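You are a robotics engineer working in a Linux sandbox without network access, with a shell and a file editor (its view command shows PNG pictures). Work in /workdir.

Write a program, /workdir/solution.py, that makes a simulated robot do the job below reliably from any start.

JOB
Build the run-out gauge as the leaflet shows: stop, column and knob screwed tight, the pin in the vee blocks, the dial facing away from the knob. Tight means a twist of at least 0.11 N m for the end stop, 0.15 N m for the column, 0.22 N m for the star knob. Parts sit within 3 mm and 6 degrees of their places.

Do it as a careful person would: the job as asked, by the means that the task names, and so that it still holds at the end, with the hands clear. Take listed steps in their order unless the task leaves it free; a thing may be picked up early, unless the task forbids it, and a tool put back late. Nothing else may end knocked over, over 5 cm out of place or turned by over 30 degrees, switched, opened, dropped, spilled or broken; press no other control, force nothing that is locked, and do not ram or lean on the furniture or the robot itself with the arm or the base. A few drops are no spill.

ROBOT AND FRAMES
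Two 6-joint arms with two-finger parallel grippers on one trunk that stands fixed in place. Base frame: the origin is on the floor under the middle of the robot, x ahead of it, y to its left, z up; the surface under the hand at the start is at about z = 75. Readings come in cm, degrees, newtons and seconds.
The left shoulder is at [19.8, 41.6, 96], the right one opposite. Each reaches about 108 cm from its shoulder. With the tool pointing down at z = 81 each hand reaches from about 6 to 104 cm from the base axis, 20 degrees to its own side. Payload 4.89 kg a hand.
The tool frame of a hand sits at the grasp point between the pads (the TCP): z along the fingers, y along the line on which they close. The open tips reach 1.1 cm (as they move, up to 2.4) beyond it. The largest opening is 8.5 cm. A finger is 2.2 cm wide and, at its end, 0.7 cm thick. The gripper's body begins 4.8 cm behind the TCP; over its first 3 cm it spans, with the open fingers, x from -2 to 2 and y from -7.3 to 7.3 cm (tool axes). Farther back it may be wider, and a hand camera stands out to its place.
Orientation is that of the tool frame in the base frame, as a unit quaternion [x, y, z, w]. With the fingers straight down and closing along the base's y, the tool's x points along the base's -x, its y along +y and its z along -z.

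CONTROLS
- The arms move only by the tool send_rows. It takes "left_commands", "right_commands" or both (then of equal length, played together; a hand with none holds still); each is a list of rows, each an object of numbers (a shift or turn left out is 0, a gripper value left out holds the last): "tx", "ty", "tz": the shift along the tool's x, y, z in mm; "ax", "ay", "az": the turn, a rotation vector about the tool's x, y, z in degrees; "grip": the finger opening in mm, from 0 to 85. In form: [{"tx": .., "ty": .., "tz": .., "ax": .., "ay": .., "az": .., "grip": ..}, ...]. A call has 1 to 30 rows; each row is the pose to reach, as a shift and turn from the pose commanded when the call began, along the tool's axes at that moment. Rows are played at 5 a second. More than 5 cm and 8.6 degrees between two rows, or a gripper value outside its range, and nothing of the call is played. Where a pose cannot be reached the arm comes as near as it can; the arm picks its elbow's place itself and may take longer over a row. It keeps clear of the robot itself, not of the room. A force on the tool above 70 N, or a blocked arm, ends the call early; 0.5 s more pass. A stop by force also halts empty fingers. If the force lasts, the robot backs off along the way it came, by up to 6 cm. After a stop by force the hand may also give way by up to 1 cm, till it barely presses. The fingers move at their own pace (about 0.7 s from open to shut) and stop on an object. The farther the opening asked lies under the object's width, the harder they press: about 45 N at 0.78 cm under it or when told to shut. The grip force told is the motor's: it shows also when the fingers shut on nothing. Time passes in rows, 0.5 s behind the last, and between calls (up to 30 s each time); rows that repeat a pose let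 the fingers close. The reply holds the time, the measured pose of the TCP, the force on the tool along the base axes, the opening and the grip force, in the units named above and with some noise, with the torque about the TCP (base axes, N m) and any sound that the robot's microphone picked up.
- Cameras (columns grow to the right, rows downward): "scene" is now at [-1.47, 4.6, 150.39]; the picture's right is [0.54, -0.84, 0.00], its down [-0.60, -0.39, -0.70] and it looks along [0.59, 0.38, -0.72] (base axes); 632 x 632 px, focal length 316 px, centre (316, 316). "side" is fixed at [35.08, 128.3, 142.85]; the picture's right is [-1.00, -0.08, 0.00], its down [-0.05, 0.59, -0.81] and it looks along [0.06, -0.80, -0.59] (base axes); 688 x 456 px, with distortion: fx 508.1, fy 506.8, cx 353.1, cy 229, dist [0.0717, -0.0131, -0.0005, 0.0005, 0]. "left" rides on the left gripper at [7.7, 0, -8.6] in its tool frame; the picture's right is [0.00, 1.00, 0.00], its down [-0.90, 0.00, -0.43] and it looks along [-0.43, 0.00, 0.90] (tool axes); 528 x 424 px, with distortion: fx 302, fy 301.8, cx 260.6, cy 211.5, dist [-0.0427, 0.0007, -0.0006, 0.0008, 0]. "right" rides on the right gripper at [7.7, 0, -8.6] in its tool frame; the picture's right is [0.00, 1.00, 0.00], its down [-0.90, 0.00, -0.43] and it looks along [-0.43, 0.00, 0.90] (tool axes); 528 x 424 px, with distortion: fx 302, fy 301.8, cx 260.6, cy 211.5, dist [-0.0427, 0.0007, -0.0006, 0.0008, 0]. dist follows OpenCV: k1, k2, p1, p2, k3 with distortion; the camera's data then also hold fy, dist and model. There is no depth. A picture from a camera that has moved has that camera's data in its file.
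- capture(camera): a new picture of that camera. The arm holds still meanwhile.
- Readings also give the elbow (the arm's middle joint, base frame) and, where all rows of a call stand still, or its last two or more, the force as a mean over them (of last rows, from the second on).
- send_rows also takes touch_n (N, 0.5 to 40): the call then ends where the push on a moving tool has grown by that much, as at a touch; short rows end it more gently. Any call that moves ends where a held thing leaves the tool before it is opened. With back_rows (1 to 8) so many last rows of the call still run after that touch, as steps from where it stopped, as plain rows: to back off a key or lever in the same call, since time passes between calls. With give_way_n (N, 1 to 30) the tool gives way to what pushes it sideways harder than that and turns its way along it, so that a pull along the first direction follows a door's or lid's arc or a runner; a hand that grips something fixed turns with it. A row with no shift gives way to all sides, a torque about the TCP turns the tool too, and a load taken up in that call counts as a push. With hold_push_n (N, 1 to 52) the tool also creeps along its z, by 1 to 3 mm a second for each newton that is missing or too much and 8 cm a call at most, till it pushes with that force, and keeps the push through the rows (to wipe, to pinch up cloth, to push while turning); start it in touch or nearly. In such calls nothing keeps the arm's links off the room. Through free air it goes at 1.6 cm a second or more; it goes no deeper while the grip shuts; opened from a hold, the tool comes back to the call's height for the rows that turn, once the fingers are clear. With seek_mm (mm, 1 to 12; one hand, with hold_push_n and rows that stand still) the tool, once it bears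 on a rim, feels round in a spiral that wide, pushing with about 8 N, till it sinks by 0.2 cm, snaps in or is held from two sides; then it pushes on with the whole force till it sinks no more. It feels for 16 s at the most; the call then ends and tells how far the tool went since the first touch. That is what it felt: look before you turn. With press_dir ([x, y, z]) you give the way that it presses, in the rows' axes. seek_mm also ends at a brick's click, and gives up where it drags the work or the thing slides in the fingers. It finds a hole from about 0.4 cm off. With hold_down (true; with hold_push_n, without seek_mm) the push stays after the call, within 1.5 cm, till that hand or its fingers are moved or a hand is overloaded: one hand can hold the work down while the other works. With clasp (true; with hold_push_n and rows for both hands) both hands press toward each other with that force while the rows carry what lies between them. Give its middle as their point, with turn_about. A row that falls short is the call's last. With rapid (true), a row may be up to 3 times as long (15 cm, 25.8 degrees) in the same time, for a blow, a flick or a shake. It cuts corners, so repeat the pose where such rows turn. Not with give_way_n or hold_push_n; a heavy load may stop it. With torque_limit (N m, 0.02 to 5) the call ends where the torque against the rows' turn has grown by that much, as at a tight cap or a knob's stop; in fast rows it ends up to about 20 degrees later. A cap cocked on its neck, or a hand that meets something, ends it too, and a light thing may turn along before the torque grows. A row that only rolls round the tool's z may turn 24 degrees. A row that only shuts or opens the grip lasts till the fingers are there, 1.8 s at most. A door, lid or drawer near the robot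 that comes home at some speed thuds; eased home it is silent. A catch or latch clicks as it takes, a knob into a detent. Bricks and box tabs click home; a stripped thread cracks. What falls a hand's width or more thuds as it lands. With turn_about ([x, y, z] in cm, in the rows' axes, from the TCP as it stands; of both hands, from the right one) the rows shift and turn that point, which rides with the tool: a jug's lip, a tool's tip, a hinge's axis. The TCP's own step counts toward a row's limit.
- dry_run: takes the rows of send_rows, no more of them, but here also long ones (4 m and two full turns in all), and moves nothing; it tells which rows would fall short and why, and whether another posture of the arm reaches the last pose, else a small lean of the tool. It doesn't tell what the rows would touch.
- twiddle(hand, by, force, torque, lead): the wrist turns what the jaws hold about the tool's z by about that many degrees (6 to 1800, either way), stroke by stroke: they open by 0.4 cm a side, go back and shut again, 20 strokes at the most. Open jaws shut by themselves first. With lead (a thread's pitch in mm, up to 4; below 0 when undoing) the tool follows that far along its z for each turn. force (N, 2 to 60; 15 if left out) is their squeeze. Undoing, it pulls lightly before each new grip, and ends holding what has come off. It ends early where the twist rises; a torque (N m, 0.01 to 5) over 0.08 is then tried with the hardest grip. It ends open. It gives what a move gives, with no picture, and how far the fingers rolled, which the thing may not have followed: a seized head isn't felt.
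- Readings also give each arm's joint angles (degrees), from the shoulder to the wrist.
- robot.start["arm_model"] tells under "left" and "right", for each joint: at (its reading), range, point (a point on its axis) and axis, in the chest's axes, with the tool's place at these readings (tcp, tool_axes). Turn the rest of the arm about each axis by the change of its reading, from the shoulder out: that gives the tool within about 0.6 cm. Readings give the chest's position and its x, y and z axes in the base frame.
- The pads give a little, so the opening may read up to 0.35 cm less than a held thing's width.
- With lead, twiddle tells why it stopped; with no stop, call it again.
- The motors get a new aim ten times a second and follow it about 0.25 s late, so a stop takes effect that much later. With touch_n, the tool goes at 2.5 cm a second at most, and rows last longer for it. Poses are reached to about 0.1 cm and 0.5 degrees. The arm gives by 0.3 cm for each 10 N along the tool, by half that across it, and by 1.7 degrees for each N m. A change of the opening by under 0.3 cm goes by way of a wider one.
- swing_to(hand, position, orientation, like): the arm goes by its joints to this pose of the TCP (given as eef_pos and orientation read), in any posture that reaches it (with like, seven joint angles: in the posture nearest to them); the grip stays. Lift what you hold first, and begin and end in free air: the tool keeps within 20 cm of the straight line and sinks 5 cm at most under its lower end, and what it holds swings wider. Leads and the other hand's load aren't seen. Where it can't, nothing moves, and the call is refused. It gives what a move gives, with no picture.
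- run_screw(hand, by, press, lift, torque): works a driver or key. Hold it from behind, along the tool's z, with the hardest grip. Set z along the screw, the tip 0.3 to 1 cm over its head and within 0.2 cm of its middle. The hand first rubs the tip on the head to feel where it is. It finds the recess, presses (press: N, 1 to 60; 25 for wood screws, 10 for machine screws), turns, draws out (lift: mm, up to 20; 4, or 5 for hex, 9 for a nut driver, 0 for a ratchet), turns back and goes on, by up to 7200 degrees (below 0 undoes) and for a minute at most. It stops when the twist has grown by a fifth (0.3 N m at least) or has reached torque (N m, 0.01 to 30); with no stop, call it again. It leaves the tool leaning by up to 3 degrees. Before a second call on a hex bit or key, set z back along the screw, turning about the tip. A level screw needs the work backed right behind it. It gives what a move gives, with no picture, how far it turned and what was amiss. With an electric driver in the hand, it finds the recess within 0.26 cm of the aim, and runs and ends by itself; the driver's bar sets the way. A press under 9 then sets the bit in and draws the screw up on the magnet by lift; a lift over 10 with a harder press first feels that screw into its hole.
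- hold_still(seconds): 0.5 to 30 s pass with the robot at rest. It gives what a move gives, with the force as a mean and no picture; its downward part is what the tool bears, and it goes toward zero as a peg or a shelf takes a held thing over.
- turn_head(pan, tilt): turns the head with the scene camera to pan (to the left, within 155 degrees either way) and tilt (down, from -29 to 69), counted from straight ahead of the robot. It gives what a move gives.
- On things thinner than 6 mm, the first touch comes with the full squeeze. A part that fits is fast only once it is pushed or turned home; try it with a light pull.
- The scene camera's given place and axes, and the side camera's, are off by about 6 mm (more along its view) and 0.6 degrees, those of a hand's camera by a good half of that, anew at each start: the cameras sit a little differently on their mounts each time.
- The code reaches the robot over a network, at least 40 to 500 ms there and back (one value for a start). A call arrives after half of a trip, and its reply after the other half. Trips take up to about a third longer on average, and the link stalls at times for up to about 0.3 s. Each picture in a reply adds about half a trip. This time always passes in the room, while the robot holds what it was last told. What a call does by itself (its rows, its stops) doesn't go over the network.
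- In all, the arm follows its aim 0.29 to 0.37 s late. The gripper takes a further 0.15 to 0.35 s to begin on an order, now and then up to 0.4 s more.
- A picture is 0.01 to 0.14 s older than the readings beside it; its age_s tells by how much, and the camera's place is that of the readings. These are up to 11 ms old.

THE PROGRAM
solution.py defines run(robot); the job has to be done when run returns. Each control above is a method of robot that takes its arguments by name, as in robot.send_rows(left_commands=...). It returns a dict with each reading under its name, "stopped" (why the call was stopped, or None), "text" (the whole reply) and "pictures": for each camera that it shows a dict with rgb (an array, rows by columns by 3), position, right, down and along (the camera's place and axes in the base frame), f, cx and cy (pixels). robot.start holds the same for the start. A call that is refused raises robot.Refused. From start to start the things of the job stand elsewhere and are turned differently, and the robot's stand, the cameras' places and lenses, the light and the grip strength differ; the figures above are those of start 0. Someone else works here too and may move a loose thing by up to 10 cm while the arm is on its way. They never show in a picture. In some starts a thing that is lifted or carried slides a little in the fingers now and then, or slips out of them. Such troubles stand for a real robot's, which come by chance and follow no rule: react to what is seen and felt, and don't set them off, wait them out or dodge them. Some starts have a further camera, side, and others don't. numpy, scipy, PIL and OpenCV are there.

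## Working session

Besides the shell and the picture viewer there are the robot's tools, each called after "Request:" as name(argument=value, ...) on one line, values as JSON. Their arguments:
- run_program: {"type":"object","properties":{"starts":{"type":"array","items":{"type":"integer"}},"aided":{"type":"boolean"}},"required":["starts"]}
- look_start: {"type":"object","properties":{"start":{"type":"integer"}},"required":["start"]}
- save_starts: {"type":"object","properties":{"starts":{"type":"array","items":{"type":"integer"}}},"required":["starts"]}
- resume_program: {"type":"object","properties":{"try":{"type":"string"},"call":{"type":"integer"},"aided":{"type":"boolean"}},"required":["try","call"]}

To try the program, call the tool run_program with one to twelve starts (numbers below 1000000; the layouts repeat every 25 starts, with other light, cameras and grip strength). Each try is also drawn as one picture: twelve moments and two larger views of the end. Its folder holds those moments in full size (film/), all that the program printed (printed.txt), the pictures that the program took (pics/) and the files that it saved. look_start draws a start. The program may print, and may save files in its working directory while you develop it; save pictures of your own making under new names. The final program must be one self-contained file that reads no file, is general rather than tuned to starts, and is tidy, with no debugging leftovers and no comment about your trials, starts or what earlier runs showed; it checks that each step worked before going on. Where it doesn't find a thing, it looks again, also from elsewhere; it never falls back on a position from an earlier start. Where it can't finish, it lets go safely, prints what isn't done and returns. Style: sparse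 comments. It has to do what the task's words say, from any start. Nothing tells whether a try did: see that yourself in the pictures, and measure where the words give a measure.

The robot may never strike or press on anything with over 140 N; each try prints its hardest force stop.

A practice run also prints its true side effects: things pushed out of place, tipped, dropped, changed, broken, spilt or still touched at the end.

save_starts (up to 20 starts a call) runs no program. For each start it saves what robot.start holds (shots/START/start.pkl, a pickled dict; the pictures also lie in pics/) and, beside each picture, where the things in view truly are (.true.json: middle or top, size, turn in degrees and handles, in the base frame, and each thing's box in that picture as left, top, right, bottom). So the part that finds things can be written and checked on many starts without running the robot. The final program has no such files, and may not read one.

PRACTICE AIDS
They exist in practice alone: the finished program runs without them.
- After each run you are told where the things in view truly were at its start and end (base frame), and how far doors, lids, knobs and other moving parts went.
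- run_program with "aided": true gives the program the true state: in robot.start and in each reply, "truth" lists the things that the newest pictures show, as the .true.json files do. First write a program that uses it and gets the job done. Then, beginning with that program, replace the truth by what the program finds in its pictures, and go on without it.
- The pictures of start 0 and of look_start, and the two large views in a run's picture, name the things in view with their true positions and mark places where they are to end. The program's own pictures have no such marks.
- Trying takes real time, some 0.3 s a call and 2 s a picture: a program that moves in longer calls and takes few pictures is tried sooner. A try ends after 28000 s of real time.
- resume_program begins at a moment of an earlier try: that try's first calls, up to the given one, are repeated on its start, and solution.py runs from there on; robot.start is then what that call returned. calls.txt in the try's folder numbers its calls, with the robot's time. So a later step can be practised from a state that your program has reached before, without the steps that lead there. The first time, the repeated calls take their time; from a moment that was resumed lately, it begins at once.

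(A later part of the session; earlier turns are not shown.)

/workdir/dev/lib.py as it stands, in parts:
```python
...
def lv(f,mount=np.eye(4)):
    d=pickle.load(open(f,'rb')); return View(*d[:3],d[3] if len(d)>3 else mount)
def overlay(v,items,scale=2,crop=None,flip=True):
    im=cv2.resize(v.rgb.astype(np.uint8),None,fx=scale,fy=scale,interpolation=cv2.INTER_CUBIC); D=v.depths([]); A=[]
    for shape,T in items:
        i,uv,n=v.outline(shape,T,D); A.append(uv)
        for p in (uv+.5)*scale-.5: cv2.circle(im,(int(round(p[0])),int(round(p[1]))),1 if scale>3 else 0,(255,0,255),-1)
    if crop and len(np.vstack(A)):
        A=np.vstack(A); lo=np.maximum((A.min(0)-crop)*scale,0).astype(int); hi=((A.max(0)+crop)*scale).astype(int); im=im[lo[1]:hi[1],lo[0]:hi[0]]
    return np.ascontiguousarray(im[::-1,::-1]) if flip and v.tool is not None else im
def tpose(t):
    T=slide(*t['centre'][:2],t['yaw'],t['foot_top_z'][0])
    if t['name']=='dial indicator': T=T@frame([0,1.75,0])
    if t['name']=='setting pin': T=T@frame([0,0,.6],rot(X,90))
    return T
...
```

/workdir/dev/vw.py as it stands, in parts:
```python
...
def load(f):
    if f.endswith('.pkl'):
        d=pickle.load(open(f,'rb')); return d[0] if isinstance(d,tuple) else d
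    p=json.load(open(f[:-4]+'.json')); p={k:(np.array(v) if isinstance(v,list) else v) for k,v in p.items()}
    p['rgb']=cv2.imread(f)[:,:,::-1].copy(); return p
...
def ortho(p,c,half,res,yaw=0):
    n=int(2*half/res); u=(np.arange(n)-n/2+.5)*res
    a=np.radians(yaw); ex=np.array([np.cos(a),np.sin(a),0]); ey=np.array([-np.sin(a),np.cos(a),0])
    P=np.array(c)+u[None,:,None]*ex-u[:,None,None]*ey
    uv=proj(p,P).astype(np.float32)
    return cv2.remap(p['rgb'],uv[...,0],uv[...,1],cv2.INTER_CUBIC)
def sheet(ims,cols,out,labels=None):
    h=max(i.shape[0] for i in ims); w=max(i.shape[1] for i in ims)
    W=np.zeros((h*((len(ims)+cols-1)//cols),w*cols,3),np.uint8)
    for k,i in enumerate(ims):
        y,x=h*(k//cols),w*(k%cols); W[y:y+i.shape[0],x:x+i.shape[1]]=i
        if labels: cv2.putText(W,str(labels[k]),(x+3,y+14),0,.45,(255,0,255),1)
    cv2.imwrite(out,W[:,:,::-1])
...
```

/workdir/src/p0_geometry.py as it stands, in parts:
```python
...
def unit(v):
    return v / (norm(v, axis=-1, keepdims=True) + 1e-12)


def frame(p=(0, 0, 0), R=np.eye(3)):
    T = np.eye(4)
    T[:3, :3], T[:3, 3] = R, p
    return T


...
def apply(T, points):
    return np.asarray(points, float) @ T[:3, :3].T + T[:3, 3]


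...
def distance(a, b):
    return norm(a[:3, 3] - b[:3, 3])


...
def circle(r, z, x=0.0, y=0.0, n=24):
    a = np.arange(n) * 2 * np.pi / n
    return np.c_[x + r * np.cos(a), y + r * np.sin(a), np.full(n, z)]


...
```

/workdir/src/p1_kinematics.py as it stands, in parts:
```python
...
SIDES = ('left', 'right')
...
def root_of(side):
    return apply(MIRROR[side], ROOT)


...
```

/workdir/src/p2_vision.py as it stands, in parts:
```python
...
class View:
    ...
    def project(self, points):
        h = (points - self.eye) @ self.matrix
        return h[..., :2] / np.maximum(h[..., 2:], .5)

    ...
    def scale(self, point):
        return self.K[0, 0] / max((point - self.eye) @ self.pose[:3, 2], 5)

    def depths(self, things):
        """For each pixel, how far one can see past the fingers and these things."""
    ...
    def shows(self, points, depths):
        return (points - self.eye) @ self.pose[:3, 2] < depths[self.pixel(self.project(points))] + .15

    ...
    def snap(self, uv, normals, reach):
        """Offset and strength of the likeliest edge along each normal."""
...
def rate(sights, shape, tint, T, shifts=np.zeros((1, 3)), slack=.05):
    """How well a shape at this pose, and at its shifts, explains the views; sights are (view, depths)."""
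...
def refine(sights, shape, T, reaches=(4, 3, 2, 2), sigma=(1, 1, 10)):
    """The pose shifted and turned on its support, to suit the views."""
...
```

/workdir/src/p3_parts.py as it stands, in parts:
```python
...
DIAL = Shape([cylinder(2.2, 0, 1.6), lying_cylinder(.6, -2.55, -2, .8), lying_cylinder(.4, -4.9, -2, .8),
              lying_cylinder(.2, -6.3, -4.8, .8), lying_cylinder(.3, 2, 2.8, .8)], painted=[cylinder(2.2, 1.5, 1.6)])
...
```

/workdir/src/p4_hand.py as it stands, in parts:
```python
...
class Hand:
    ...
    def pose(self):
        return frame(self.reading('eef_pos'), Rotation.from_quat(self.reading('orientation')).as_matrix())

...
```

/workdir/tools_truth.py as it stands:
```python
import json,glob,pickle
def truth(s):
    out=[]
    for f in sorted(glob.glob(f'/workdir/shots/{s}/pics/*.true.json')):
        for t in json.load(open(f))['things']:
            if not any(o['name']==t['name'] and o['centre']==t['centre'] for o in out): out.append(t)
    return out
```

View /workdir/pics/a.png

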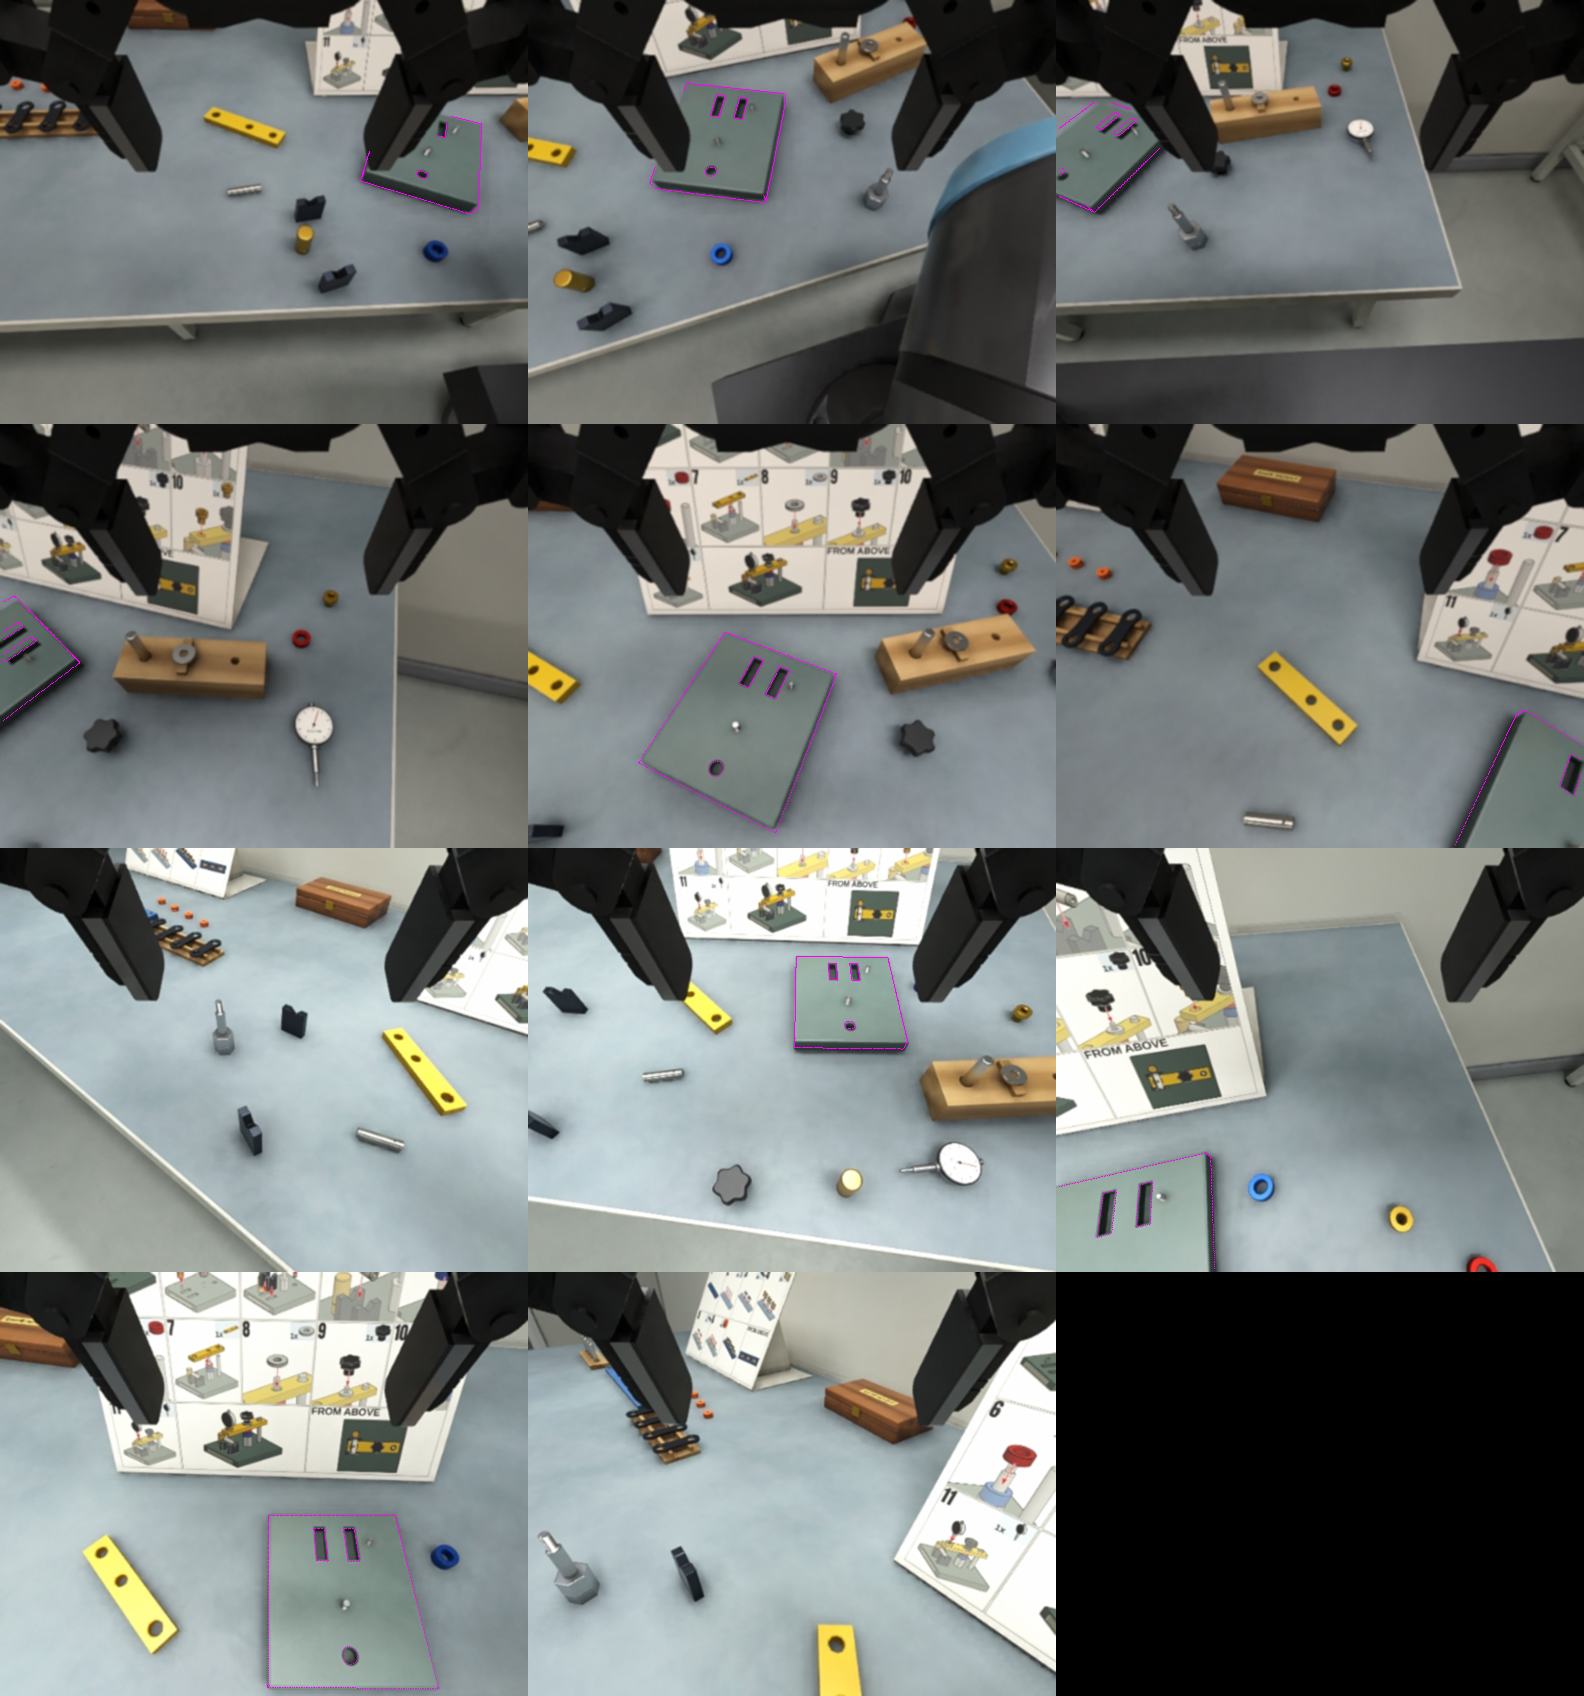

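```bash
cd /workdir && cat > dev/t_pin.py <<'EOF'
exec(open('/workdir/dev/lib.py').read())
import vw
ims=[]
t=[t for t in truth(5) if t['name']=='setting pin'][0]; print(t)
for k in (0,1):
    p=vw.load(f'runs/005_start5/setting_pin{k}.pkl'); ims.append(vw.ortho(p,np.array(t['centre']),3.5,.018,t['yaw']))
for s in (0,3,7,8,18,24):
    d=f'runs/011_start{s}/'; TL=pickle.load(open(d+'truth.pkl','rb')); t=[t for t in TL if t['name']=='setting pin'][0]
    best=[]
    for f in glob.glob(d+'survey*.pkl')+glob.glob(d+'cal*[0-9].pkl'):
        v=lv(f)
        if v.shows(np.array([t['centre']]),v.depths([]))[0] and (np.array(t['centre'])-v.eye)@v.pose[:3,2]>5: best.append((v.scale(np.array(t['centre'])),f))
    for _,f in sorted(best)[-2:]:
        ims.append(vw.ortho(vw.load(f),np.array(t['centre']),3.5,.018,t['yaw']))
sheet(ims,5,'pics/a.png')
EOF
python3 dev/t_pin.py
```

```text
{'name': 'setting pin', 'centre': [52.4, 27.9, 75.6], 'size': [1.2, 1.2, 4.8], 'yaw': 22.0, 'tilt': 90, 'foot_top_z': [75.0, 76.2], 'box': [201, 9, 251, 43]}
```

View /workdir/pics/a.png

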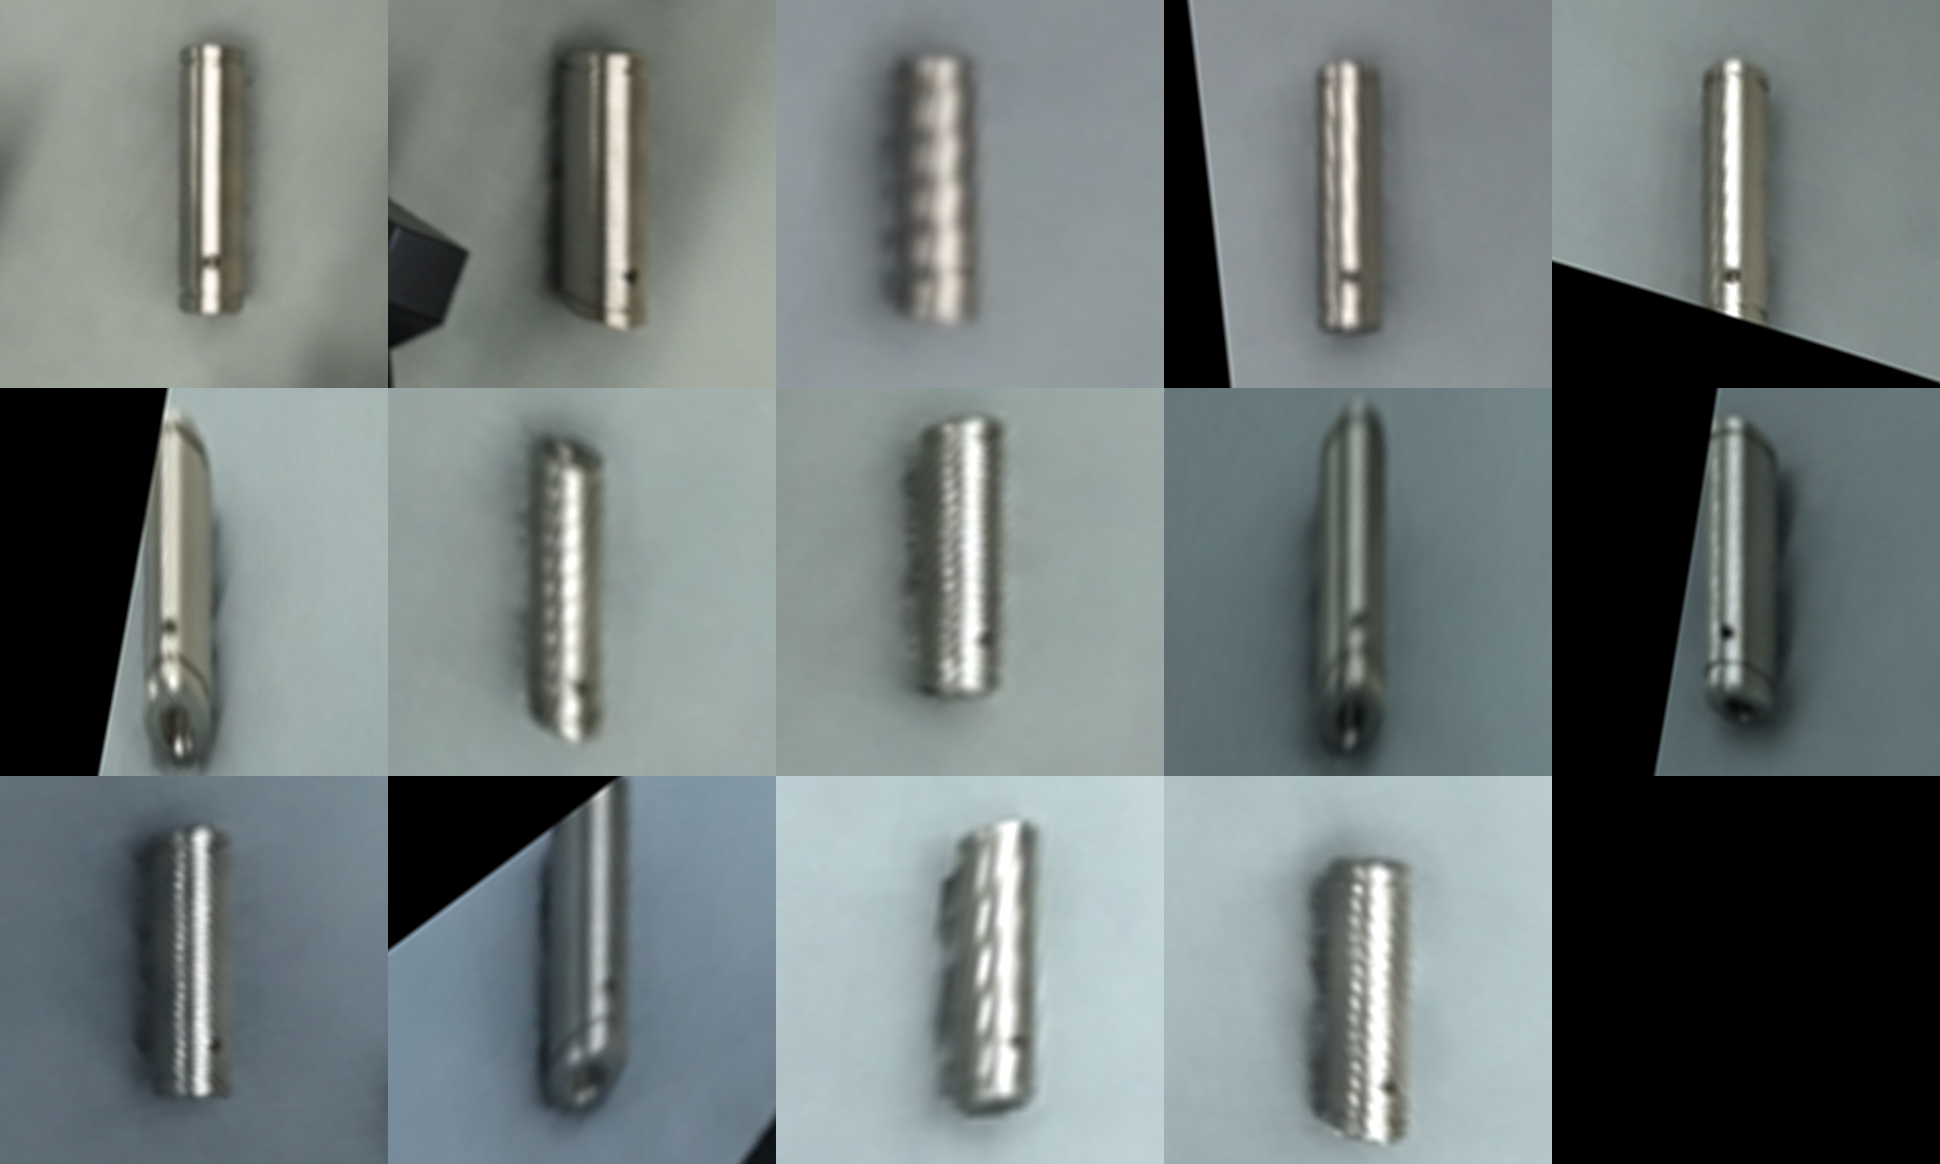

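```bash
cd /workdir && cat > dev/t_reach.py <<'EOF'
exec(open('/workdir/dev/lib.py').read())
for s in range(25):
    TL=truth(s); B=[t for t in TL if t['name']=='gauge base']
    d=lambda t:[int(norm(np.array(t['centre'][:2])-root_of(h)[:2])) for h in SIDES]
    out=[]
    bd=d(B[0]) if B else None
    ok=[k for k in (0,1) if bd and 30<bd[k]<88]
    for t in TL:
        if t['name'] in ('leaflet','gauge base','parts holder'): continue
        x=d(t)
        if not any(28<x[k]<90 for k in ok): out.append('%s%s'%(t['name'].split()[-1 if t['name'][0] in 'gse' else 0],x))
    print(s,len(TL),'base',bd,' '.join(out))
EOF
python3 dev/t_reach.py; grep -h -i "twiddle\|twist\|seek\|sank\|felt" runs/00[789]_start5/printed.txt | cut -c1-420 | head -24
```

```text
0 15 base [40, 99] thick[25, 97] column[26, 77]
1 16 base [34, 83] 
2 16 base [76, 85] 
3 15 base [83, 81] arm[98, 106] stop[102, 108]
4 16 base [33, 94] thick[27, 72] stop[25, 101] knob[20, 91]
5 16 base [62, 72] 
6 16 base [82, 72] pin[91, 98] column[94, 110]
7 16 base [36, 94] knob[26, 103]
8 16 base [47, 99] 
9 16 base [77, 77] arm[96, 108] stop[93, 118]
10 15 base [42, 95] 
11 16 base [77, 72] arm[98, 100]
12 16 base [44, 95] 
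13 16 base [78, 73] arm[93, 112] column[96, 99]
14 15 base [78, 79] 
15 16 base [44, 91] knob[23, 80]
16 15 base [38, 84] 
17 16 base [80, 81] arm[95, 105]
18 16 base [87, 69] pin[96, 90] column[97, 103]
19 16 base [84, 73] 
20 16 base [75, 74] pin[92, 101] arm[96, 99] stop[95, 109]
21 15 base [89, 83] vee[87, 95] vee[78, 105] pin[90, 110] thick[80, 95] arm[99, 104]
22 15 base [49, 88] 
23 16 base [39, 94] 
24 15 base [94, 72] vee[80, 97] vee[98, 106] arm[95, 91] column[93, 110]
  stopped: stopped in row 3 (left hand): it sank and bears again, or is held from two sides; the commanded pose is now the measured one
seek t 77.5 [52.67, 8.07, 82.59] [0.344, 0.939, -0.001, -0.001] F [-0.7, -0.9, 1.5] M [0.04, 0.11, -0.02] gap 1.99 40.6
   text: ['the left tool went since the first touch: [0.02, 0.0, 0.0]', 'stopped in row 3 (left hand): it sank and bears again, or is held from two sides; the commanded pose is now the measured one']
twiddle t 144.0 [52.63, 8.05, 82.25] [0.996, 0.091, -0.002, 0.0] F [0.4, 0.4, -0.3] M [0.02, -0.03, 0.01] gap 2.99 0.1
  stopped: the twist at the wrist rose to the torque asked for
twiddle t 189.2 [52.69, 8.07, 82.13] [0.282, 0.959, -0.004, -0.002] F [-0.2, 1.0, 0.1] M [0.0, -0.02, -0.02] gap 2.99 0.1
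   text: ['fingers rolled: 382.0', 'strokes: 5', 'stopped: the twist at the wrist rose to the torque asked for']
  stopped: stopped in row 3 (left hand): it sank and bears again, or is held from two sides; the commanded pose is now the measured one
seek t 252.2 [59.95, 9.42, 82.0] [0.002, 1.0, 0.001, 0.001] F [0.6, -0.4, -2.2] M [0.01, -0.09, 0.01] gap 2.36 39.9
   text: ['the left tool went since the first touch: [-0.01, 0.0, 0.0]', 'stopped in row 3 (left hand): it sank and bears again, or is held from two sides; the commanded pose is now the measured one']
twiddle t 319.5 [59.94, 9.45, 81.69] [0.997, 0.083, -0.002, 0.003] F [0.0, -0.1, -0.6] M [-0.01, -0.01, 0.01] gap 3.74 0.0
  stopped: the twist at the wrist rose to the torque asked for
twiddle t 357.6 [59.95, 9.42, 81.63] [0.826, 0.564, -0.001, 0.002] F [-0.5, -0.6, 0.1] M [0.02, -0.01, -0.01] gap 3.74 0.0
   text: ['fingers rolled: 304.0', 'strokes: 4', 'stopped: the twist at the wrist rose to the torque asked for']
seek t 779.9 [59.96, 9.47, 88.7] [-0.334, 0.942, -0.005, 0.003] F [0.6, -1.6, 7.4] M [0.01, 0.06, -0.06] gap 3.65 39.6
twiddle t 850.5 [59.96, 9.44, 88.54] [0.996, 0.089, -0.003, 0.001] F [-0.4, 0.1, 0.1] M [0.01, 0.01, -0.01] gap 5.27 0.0
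twiddle t 917.5 [59.97, 9.43, 88.41] [0.995, 0.095, 0.004, 0.003] F [0.3, -0.2, -0.1] M [0.01, 0.02, 0.01] gap 5.43 0.1
  stopped: the twist at the wrist rose to the torque asked for
twiddle t 953.6 [59.99, 9.44, 88.46] [0.149, 0.989, -0.006, 0.005] F [1.1, 0.4, -0.5] M [0.01, 0.01, 0.03] gap 5.43 0.1
   text: ['fingers rolled: 187.0', 'strokes: 4', 'stopped: the twist at the wrist rose to the torque asked for']
```

```bash
cd /workdir && cut -c1-330 runs/009_start5/printed.txt | head -70; sed -n 1,200p runs/009_start5/solution.py | tail -5; grep -n "def run" -A48 runs/009_start5/solution.py | cut -c1-260
```

```text
cal [-0.    0.04 -0.    0.2  -0.36 -0.15 -0.16 -0.02  0.07 -0.53] 0.33581844753507617
setting pin fit [ 0.07 -0.01  0.32] 0.4165329855106942
   exact 3 [ 0.02  0.   -0.08]
grip t 521.6 [52.49, 27.91, 77.48] [0.556, 0.831, 0.003, -0.001] F [0.5, -0.1, -0.4] M [0.0, -0.03, 0.02] gap 1.18 39.2
lifted t 523.2 [52.45, 28.03, 87.52] [0.556, 0.831, -0.003, -0.001] F [0.0, 0.1, -0.6] M [-0.04, -0.01, -0.03] gap 1.18 39.6
   exact 1 [ 0.    0.02 -0.03]
goal tcp [54.98  5.31 82.43]
touch t 536.0 [54.93, 5.42, 81.79] [0.429, 0.903, 0.001, -0.003] F [0.2, -0.9, -0.7] M [0.02, 0.0, 0.02] gap 1.18 39.8
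   text: []
thick spacer fit [ 0.07 -0.01 -0.19] 0.20400962135346884
   exact 1 [0.02 0.01 0.09]
grip t 558.8 [55.15, -6.97, 77.67] [0.423, 0.906, -0.004, 0.0] F [-0.9, 0.6, 0.5] M [0.02, -0.02, -0.02] gap 2.47 39.7
lifted t 560.3 [55.05, -6.95, 87.33] [0.423, 0.906, 0.0, -0.002] F [0.2, -0.3, -0.3] M [-0.01, -0.01, 0.02] gap 2.47 39.5
   exact 3 [-0.03 -0.01 -0.03]
goal tcp [60.03  9.4  83.37]
  stopped: stopped in row 25 (left hand): the force on the tool changed by as much as was asked; the commanded pose now lies on the row's line, as far along as the tool got
touch t 578.9 [60.06, 9.33, 86.62] [-0.336, 0.942, -0.001, 0.0] F [-0.1, 0.2, 0.5] M [0.01, 0.01, -0.02] gap 2.47 39.6
   text: ["stopped in row 25 (left hand): the force on the tool changed by as much as was asked; the commanded pose now lies on the row's line, as far along as the tool got"]
thin spacer fit [ 0.04 -0.08  0.14] 0.2775996254220322
   exact 0 [-0.    0.04 -0.01]
grip t 601.2 [36.95, -23.52, 77.57] [0.419, 0.908, -0.004, 0.003] F [0.0, 0.0, 0.9] M [0.02, -0.01, 0.01] gap 2.47 40.0
lifted t 602.8 [36.71, -23.62, 87.41] [0.423, 0.906, 0.001, 0.0] F [-0.7, 0.1, -0.7] M [-0.01, 0.0, 0.0] gap 2.47 39.7
   exact 5 [ 0.04 -0.03 -0.01]
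goal tcp [59.98  9.39 84.67]
  stopped: stopped in row 27 (left hand): the force on the tool changed by as much as was asked; the commanded pose now lies on the row's line, as far along as the tool got
touch t 623.8 [60.01, 9.44, 86.4] [-0.331, 0.943, -0.002, 0.001] F [0.0, 0.6, 0.4] M [-0.01, 0.03, -0.01] gap 2.47 40.0
   text: ["stopped in row 27 (left hand): the force on the tool changed by as much as was asked; the commanded pose now lies on the row's line, as far along as the tool got"]
gauge arm fit [-0.03  0.03  0.49] 0.30550810199014744
   exact 5 [-0.02 -0.06  0.06]
grip t 652.1 [64.4, 37.76, 77.61] [-0.613, 0.79, -0.001, 0.001] F [-0.5, -0.5, -0.6] M [0.07, -0.04, 0.0] gap 3.0 39.5
lifted t 653.7 [64.42, 37.8, 87.41] [-0.613, 0.79, -0.001, 0.001] F [-0.1, -0.8, -1.7] M [0.02, 0.03, -0.01] gap 3.0 39.6
   exact 3 [ 0.   -0.02  0.07]
goal tcp [58.27  7.97 85.71]
  stopped: stopped in row 6 (left hand): the force on the tool changed by as much as was asked; the commanded pose now lies on the row's line, as far along as the tool got
touch t 678.4 [58.23, 8.0, 85.59] [0.942, 0.335, -0.001, -0.001] F [0.3, -0.4, 0.3] M [0.03, -0.05, -0.01] gap 3.0 40.0
   text: ["stopped in row 6 (left hand): the force on the tool changed by as much as was asked; the commanded pose now lies on the row's line, as far along as the tool got"]
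washer fit [-0.05  0.11  0.01] 1.1898655483696507
   exact 5 [ 0.01  0.07 -0.01]
grip t 704.1 [61.17, -23.84, 82.48] [-0.267, 0.964, 0.001, 0.002] F [-0.4, -0.5, -0.2] M [0.0, 0.0, -0.04] gap 2.57 39.7
lifted t 705.6 [61.02, -24.05, 92.34] [-0.267, 0.964, 0.002, -0.002] F [0.1, 0.2, -0.6] M [-0.01, -0.05, 0.02] gap 2.57 39.6
   exact 2 [0.03 0.01 0.03]
goal tcp [60.    9.46 86.58]
  stopped: stopped in row 7 (left hand): the force on the tool changed by as much as was asked; the commanded pose now lies on the row's line, as far along as the tool got
touch t 718.3 [60.02, 9.38, 88.07] [-0.336, 0.942, -0.003, 0.001] F [0.3, 0.1, -0.5] M [0.02, -0.01, 0.02] gap 2.57 39.9
   text: ["stopped in row 7 (left hand): the force on the tool changed by as much as was asked; the commanded pose now lies on the row's line, as far along as the tool got"]
star knob fit [-0.02  0.03 -0.02] 0.4075131747818624
   exact 3 [-0.02 -0.01 -0.03]
grip t 743.2 [45.37, -30.15, 78.49] [0.187, 0.982, 0.001, 0.0] F [0.0, 0.3, 0.6] M [0.01, 0.02, 0.02] gap 3.65 39.9
lifted t 744.8 [45.38, -30.13, 88.65] [0.182, 0.983, 0.001, -0.001] F [0.5, 0.5, 0.5] M [0.01, -0.01, -0.01] gap 3.65 39.1
   exact 5 [ 0.06  0.04 -0.07]
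goal tcp [60.01  9.37 88.19]
  stopped: stopped in row 11 (left hand): the force on the tool changed by as much as was asked; the commanded pose now lies on the row's line, as far along as the tool got
touch t 762.5 [59.98, 9.45, 88.75] [-0.335, 0.942, 0.002, -0.002] F [-0.4, -0.5, 0.2] M [0.08, 0.06, 0.02] gap 3.65 39.6
   text: ["stopped in row 11 (left hand): the force on the tool changed by as much as was asked; the commanded pose now lies on the row's line, as far along as the tool got"]
seek t 779.9 [59.96, 9.47, 88.7] [-0.334, 0.942, -0.005, 0.003] F [0.6, -1.6, 7.4] M [0.01, 0.06, -0.06] gap 3.65 39.6
   text: ['the left tool went since the first touch: [-0.01, 0.02, -0.04]']
twiddle t 850.5 [59.96, 9.44, 88.54] [0.996, 0.089, -0.003, 0.001] F [-0.4, 0.1, 0.1] M [0.01, 0.01, -0.01] gap 5.27 0.0
   text: ['fingers rolled: 1110.0', 'strokes: 7']
twiddle t 917.5 [59.97, 9.43, 88.41] [0.995, 0.095, 0.004, 0.003] F [0.3, -0.2, -0.1] M [0.01, 0.02, 0.01] gap 5.43 0.1
   text: ['fingers rolled: 900.0', 'strokes: 6']
  stopped: the twist at the wrist rose to the torque asked for
twiddle t 953.6 [59.99, 9.44, 88.46] [0.149, 0.989, -0.006, 0.005] F [1.1, 0.4, -0.5] M [0.01, 0.01, 0.03] gap 5.43 0.1
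   text: ['fingers rolled: 187.0', 'strokes: 4', 'stopped: the twist at the wrist rose to the torque asked for']
stem bush fit [-0.07  0.02  0.37] 0.6020914403650832
   exact 1 [-0.02  0.01 -0.07]
grip t 975.8 [41.8, 2.65, 78.63] [0.423, 0.906, 0.002, 0.003] F [0.0, -0.3, 0.8] M [-0.03, 0.0, -0.02] gap 2.2 39.5
lifted t 977.4 [41.83, 2.64, 88.72] [0.423, 0.906, 0.0, 0.0] F [0.2, -0.1, -0.2] M [-0.03, -0.01, 0.02] gap 2.2 39.8
   exact 5 [ 0.03  0.06 -0.02]
goal tcp [54.93  5.29 86.73]
  stopped: stopped in row 10 (left hand): the force on the tool changed by as much as was asked; the commanded pose now lies on the row's line, as far along as the tool got
    P=b.locate(h,T['stem bush'][0],(-80,-10))
    G=b.pick(h,P,1.3,2.2,-50); b.view(h,'held_bush')
    put(b,h,B,G,[0,-4.8,8.1],down(by+90),'bush',1.6,-.5,z=94); leave(3.2,'bush')
    P=b.locate(h,T['dial indicator'][0],(-80,-10),off=(0,1.75,0))
    pickle.dump(P,open('dial.pkl','wb'))
3:def run(robot):
4-    b=X(robot); h='left'; B,T=state(b); by=yaw_of(B)
5-    def leave(g,name): b.grip(h,g); b.view(h,'end_'+name); b.line(h,b.pose(h)[0]+[0,0,8])
6-    P=b.locate(h,T['setting pin'][0],(-60,30))
7-    G=b.pick(h,P,.15,1.2,near(yaw_of(P)+90)); b.view(h,'held_pin')
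8-    put(b,h,B,G,[0,-4.8,4.95],down(by),'pin',.8,-.6,z=92); leave(2.,'pin')
9-    for n,z in (('thick spacer',5.7),('thin spacer',7.1)):
10-        P=b.locate(h,T[n][0],(-80,-10))
11-        G=b.pick(h,P,.2,2.48,-50); b.view(h,'held_'+n[:4])
12-        put(b,h,B,G,[0,1.7,z],down(by+90),n[:4],11.1-z,-.5,z=94); leave(3.4,n[:4])
13-    P=b.locate(h,T['gauge arm'][0],(-60,30))
14-    G=b.pick(h,P,.2,3.,near(yaw_of(P)+90),off=(0,-1.2)); b.view(h,'held_arm')
15-    R=B[:3,:3]@G[:3,:3].T
16-    put(b,h,B,G,[0,.6,8.1],R,'arm',3.,-.5,z=94); leave(4,'arm')
17-    t=T['washer'][0]; P=b.locate(h,t,(-80,-10))
18-    G=b.pick(h,P,-.1,2.56,near(t['yaw']+90)); b.view(h,'held_washer')
19-    put(b,h,B,G,[0,1.7,9.3],down(by+90),'washer',1.8,-.5,z=94); leave(3.4,'washer')
20-    P=b.locate(h,T['star knob'][0],(-80,-10))
21-    G=b.pick(h,P,1.2,3.3,near(yaw_of(P)+90,-50,60)); b.view(h,'held_knob')
22-    put(b,h,B,G,[0,1.7,9.7],down(by+90),'knob',1.5,.2,z=94)
23-    b.rel(h,[{}]*3,hold_push_n=8,seek_mm=4); b.say(h,'seek')
24-    for i in range(4):
25-        r=b.call('twiddle',hand=h,by=1800,lead=1.25,torque=.3); b.say(h,'twiddle')
26-        if r['stopped']: break
27-    leave(5,'knob')
28-    P=b.locate(h,T['stem bush'][0],(-80,-10))
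29-    G=b.pick(h,P,1.3,2.2,-50); b.view(h,'held_bush')
30-    put(b,h,B,G,[0,-4.8,8.1],down(by+90),'bush',1.6,-.5,z=94); leave(3.2,'bush')
31-    P=b.locate(h,T['dial indicator'][0],(-80,-10),off=(0,1.75,0))
32-    pickle.dump(P,open('dial.pkl','wb'))
```

```bash
cd /workdir && ls runs/009_start5/*.pkl runs/009_start5/pics | tail -8 | tr '\n' ' '; cat > dev/t_dial.py <<'EOF'
exec(open('/workdir/dev/lib.py').read())
ims=[]
for s in (0,3,7,8,18,24):
    d=f'runs/011_start{s}/'; TL=pickle.load(open(d+'truth.pkl','rb')); t=[t for t in TL if t['name']=='dial indicator'][0]; T=tpose(t)
    best=[]
    for f in glob.glob(d+'survey*.pkl')+glob.glob(d+'cal*[0-9].pkl'):
        v=lv(f)
        if v.shows(apply(T,DIAL.corners),v.depths([])).all() and (T[:3,3]-v.eye)@v.pose[:3,2]>5: best.append((v.scale(T[:3,3]),f))
    for _,f in sorted(best)[-2:]:
        v=lv(f); S=[(v,v.depths([]))]; P=refine(S,DIAL,T,(8,6,4,3,2))
        print(s,f,rate(S,DIAL,'white',P),distance(P,T))
        im=overlay(v,[(DIAL,P)],5,8); k=480/max(im.shape[:2]); ims.append(cv2.resize(im,None,fx=k,fy=k,interpolation=cv2.INTER_AREA))
sheet(ims,4,'pics/a.png')
EOF
python3 dev/t_dial.py
```

```text
480_left.json 480_left.png 484_left.json 484_left.png 489_left.json 489_left.png 492_left.json 492_left.png 0 runs/011_start0/survey2.pkl [0.08] 0.7717126990356641
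0 runs/011_start0/survey3.pkl [0.1] 0.1957917637377974
3 runs/011_start3/calleft1.pkl [0.44] 0.30482009382061914
3 runs/011_start3/calright6.pkl [0.45] 0.250641654634816
7 runs/011_start7/survey2.pkl [0.31] 0.1895015721882401
8 runs/011_start8/calleft3.pkl [0.] 1.7664378627598154
8 runs/011_start8/survey3.pkl [0.04] 0.3797467339663701
18 runs/011_start18/survey4.pkl [0.09] 0.45154447821396204
18 runs/011_start18/survey3.pkl [0.09] 0.22023155331931032
24 runs/011_start24/survey1.pkl [0.2] 0.38429448471524896
```

View /workdir/pics/a.png

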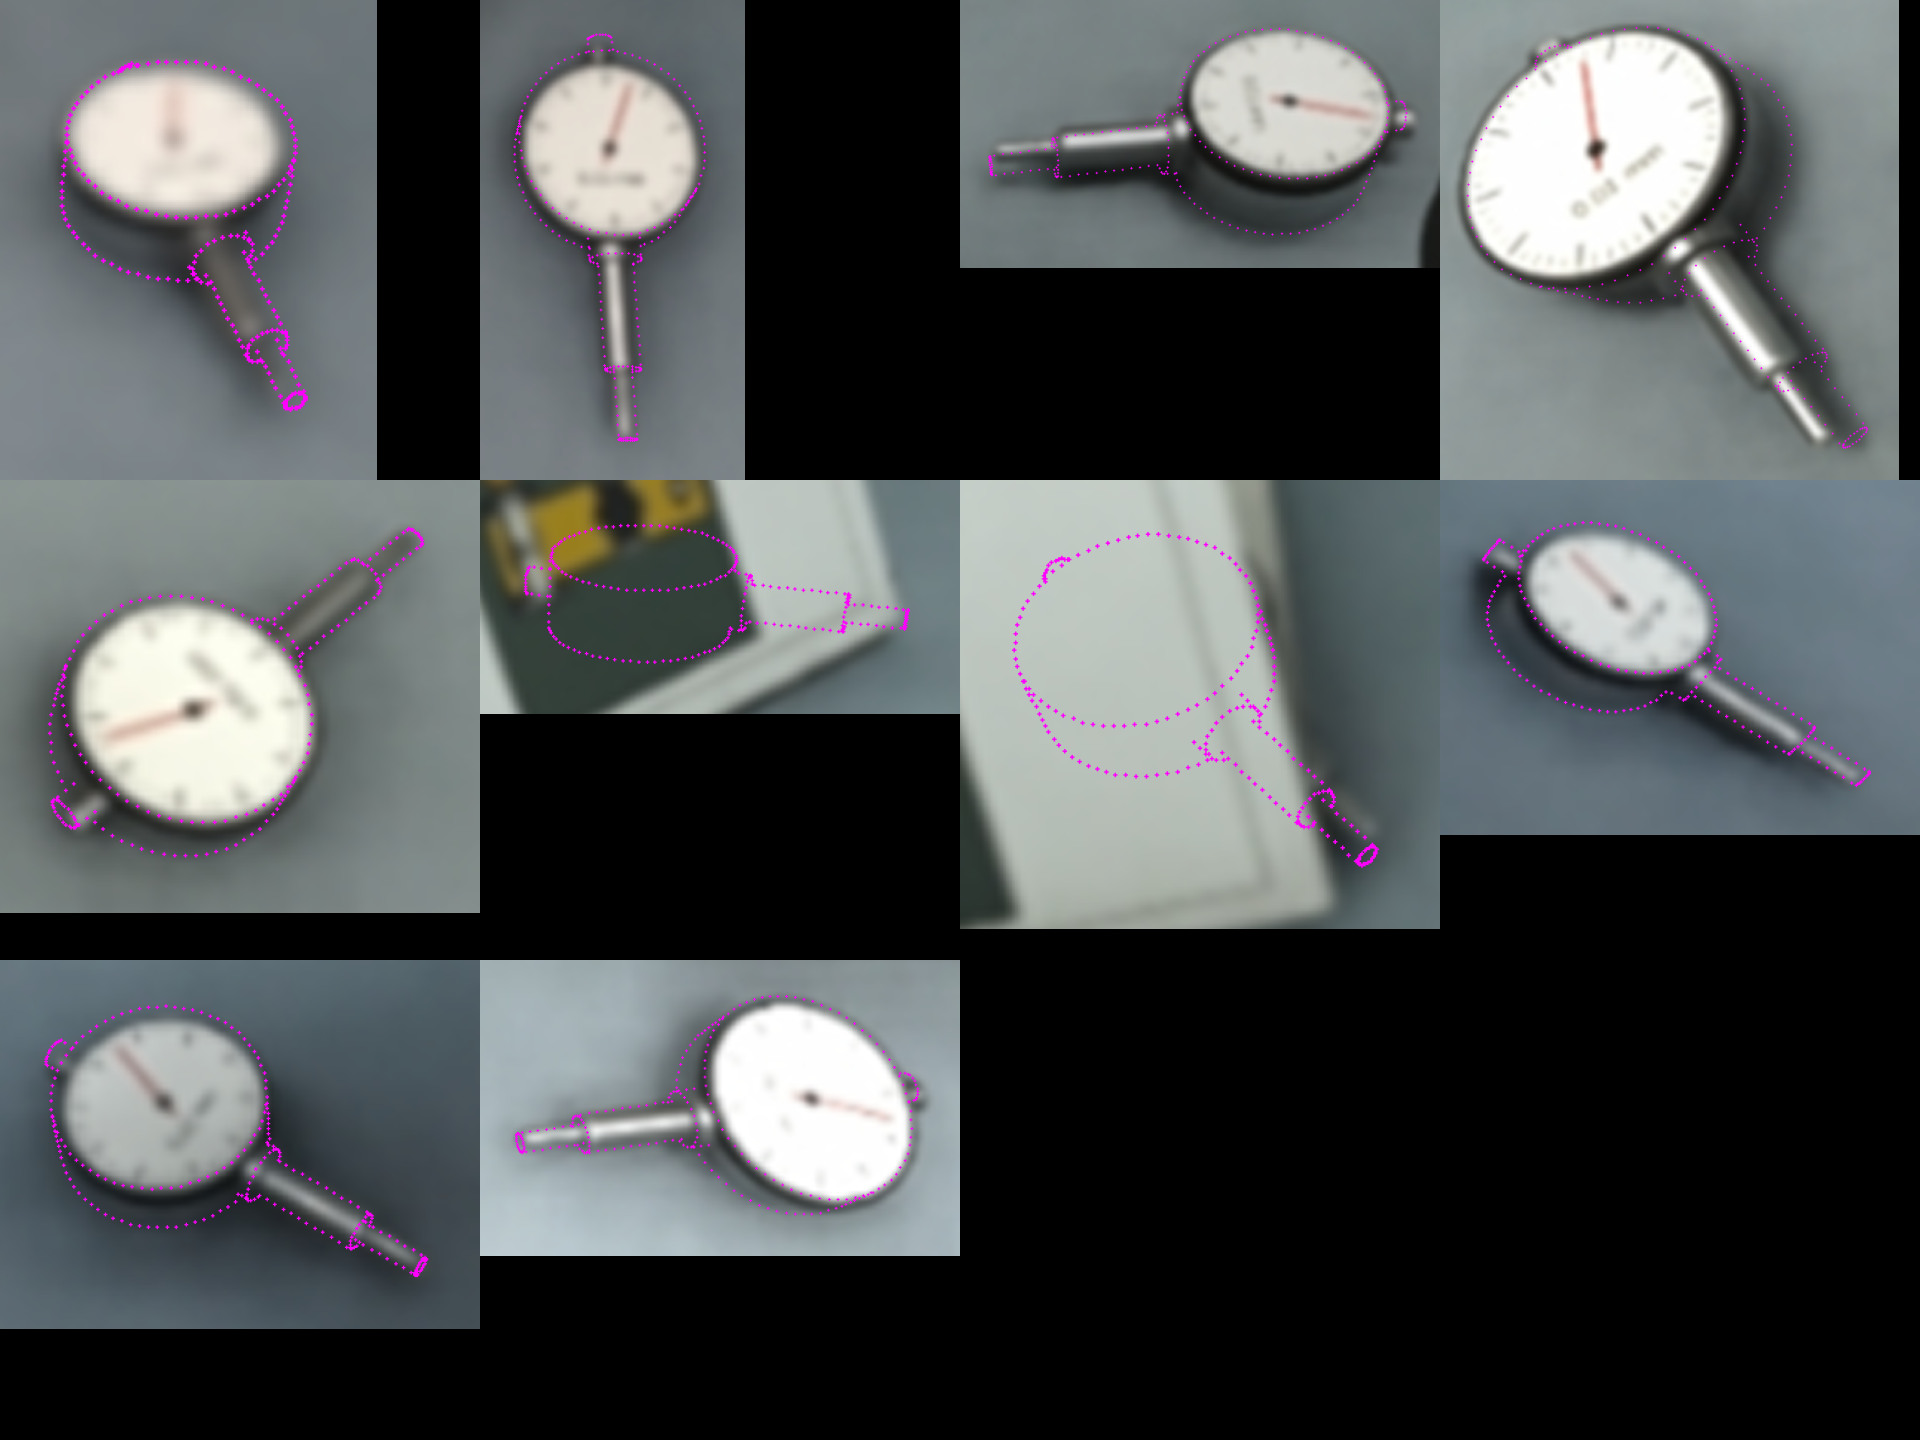

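```bash
cd /workdir && cat > dev/t_dial.py <<'EOF'
exec(open('/workdir/dev/lib.py').read())
from scipy.optimize import least_squares
import vw
ims=[]
for s in (0,3,7,18,24):
    d=f'runs/011_start{s}/'; TL=pickle.load(open(d+'truth.pkl','rb')); t=[t for t in TL if t['name']=='dial indicator'][0]; T=tpose(t)
    L=[tpose(t) for t in TL if t['name']=='leaflet'][0]; side=min(SIDES,key=lambda h:norm((apply(L,[0,-30,0])-root_of(h))[:2]))
    V=[]
    for f in glob.glob(d+'survey*.pkl')+glob.glob(d+'cal*[0-9].pkl'):
        h=side if 'survey' in f else 'left' if 'left' in f else 'right'
        v=lv(f,pickle.load(open(d+f'mount{h}.pkl','rb'))[0])
        if v.shows(apply(T,DIAL.pieces[0]),v.depths([])).all() and (T[:3,3]-v.eye)@v.pose[:3,2]>5: V.append(v)
    if len(V)<2: continue
    x=np.array([0,0,1.6,2.0])
    for reach in (3,2,2):
        obs=[]
        for v in V:
            c=lambda x:apply(T,circle(x[3],x[2],x[0],x[1],48)); uv=v.project(c(x)); tg=unit(np.roll(uv,-1,0)-np.roll(uv,1,0)); n=np.c_[-tg[:,1],tg[:,0]]
            o,w=v.snap(uv,n,reach); obs.append((v,uv+n*o[:,None],n,w))
        r=least_squares(lambda x:np.concatenate([((v.project(c(x))-e)*n).sum(1)*w for v,e,n,w in obs]),x,loss='soft_l1',f_scale=.3); x=r.x
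    print(s,len(V),x,np.median(abs(r.fun)))
    if s==3:
        for v in sorted(V,key=lambda v:-v.scale(T[:3,3]))[:6]:
            im=overlay(v,[(DIAL,T@frame([x[0],x[1],0]))],6,8); k=600/max(im.shape[:2]); ims.append(cv2.resize(im,None,fx=k,fy=k,interpolation=cv2.INTER_AREA))
sheet(ims,3,'pics/a.png')
EOF
python3 dev/t_dial.py
```

```text
0 2 [ 0.04 -0.08  1.64  2.03] 0.0757567299053517
3 5 [ 0.06 -0.11  1.62  2.02] 0.27010252045266336
7 2 [-0.08 -0.05  1.65  2.04] 0.1603330969222843
18 4 [-0.03 -0.09  1.71  2.02] 0.19806347724290957
```

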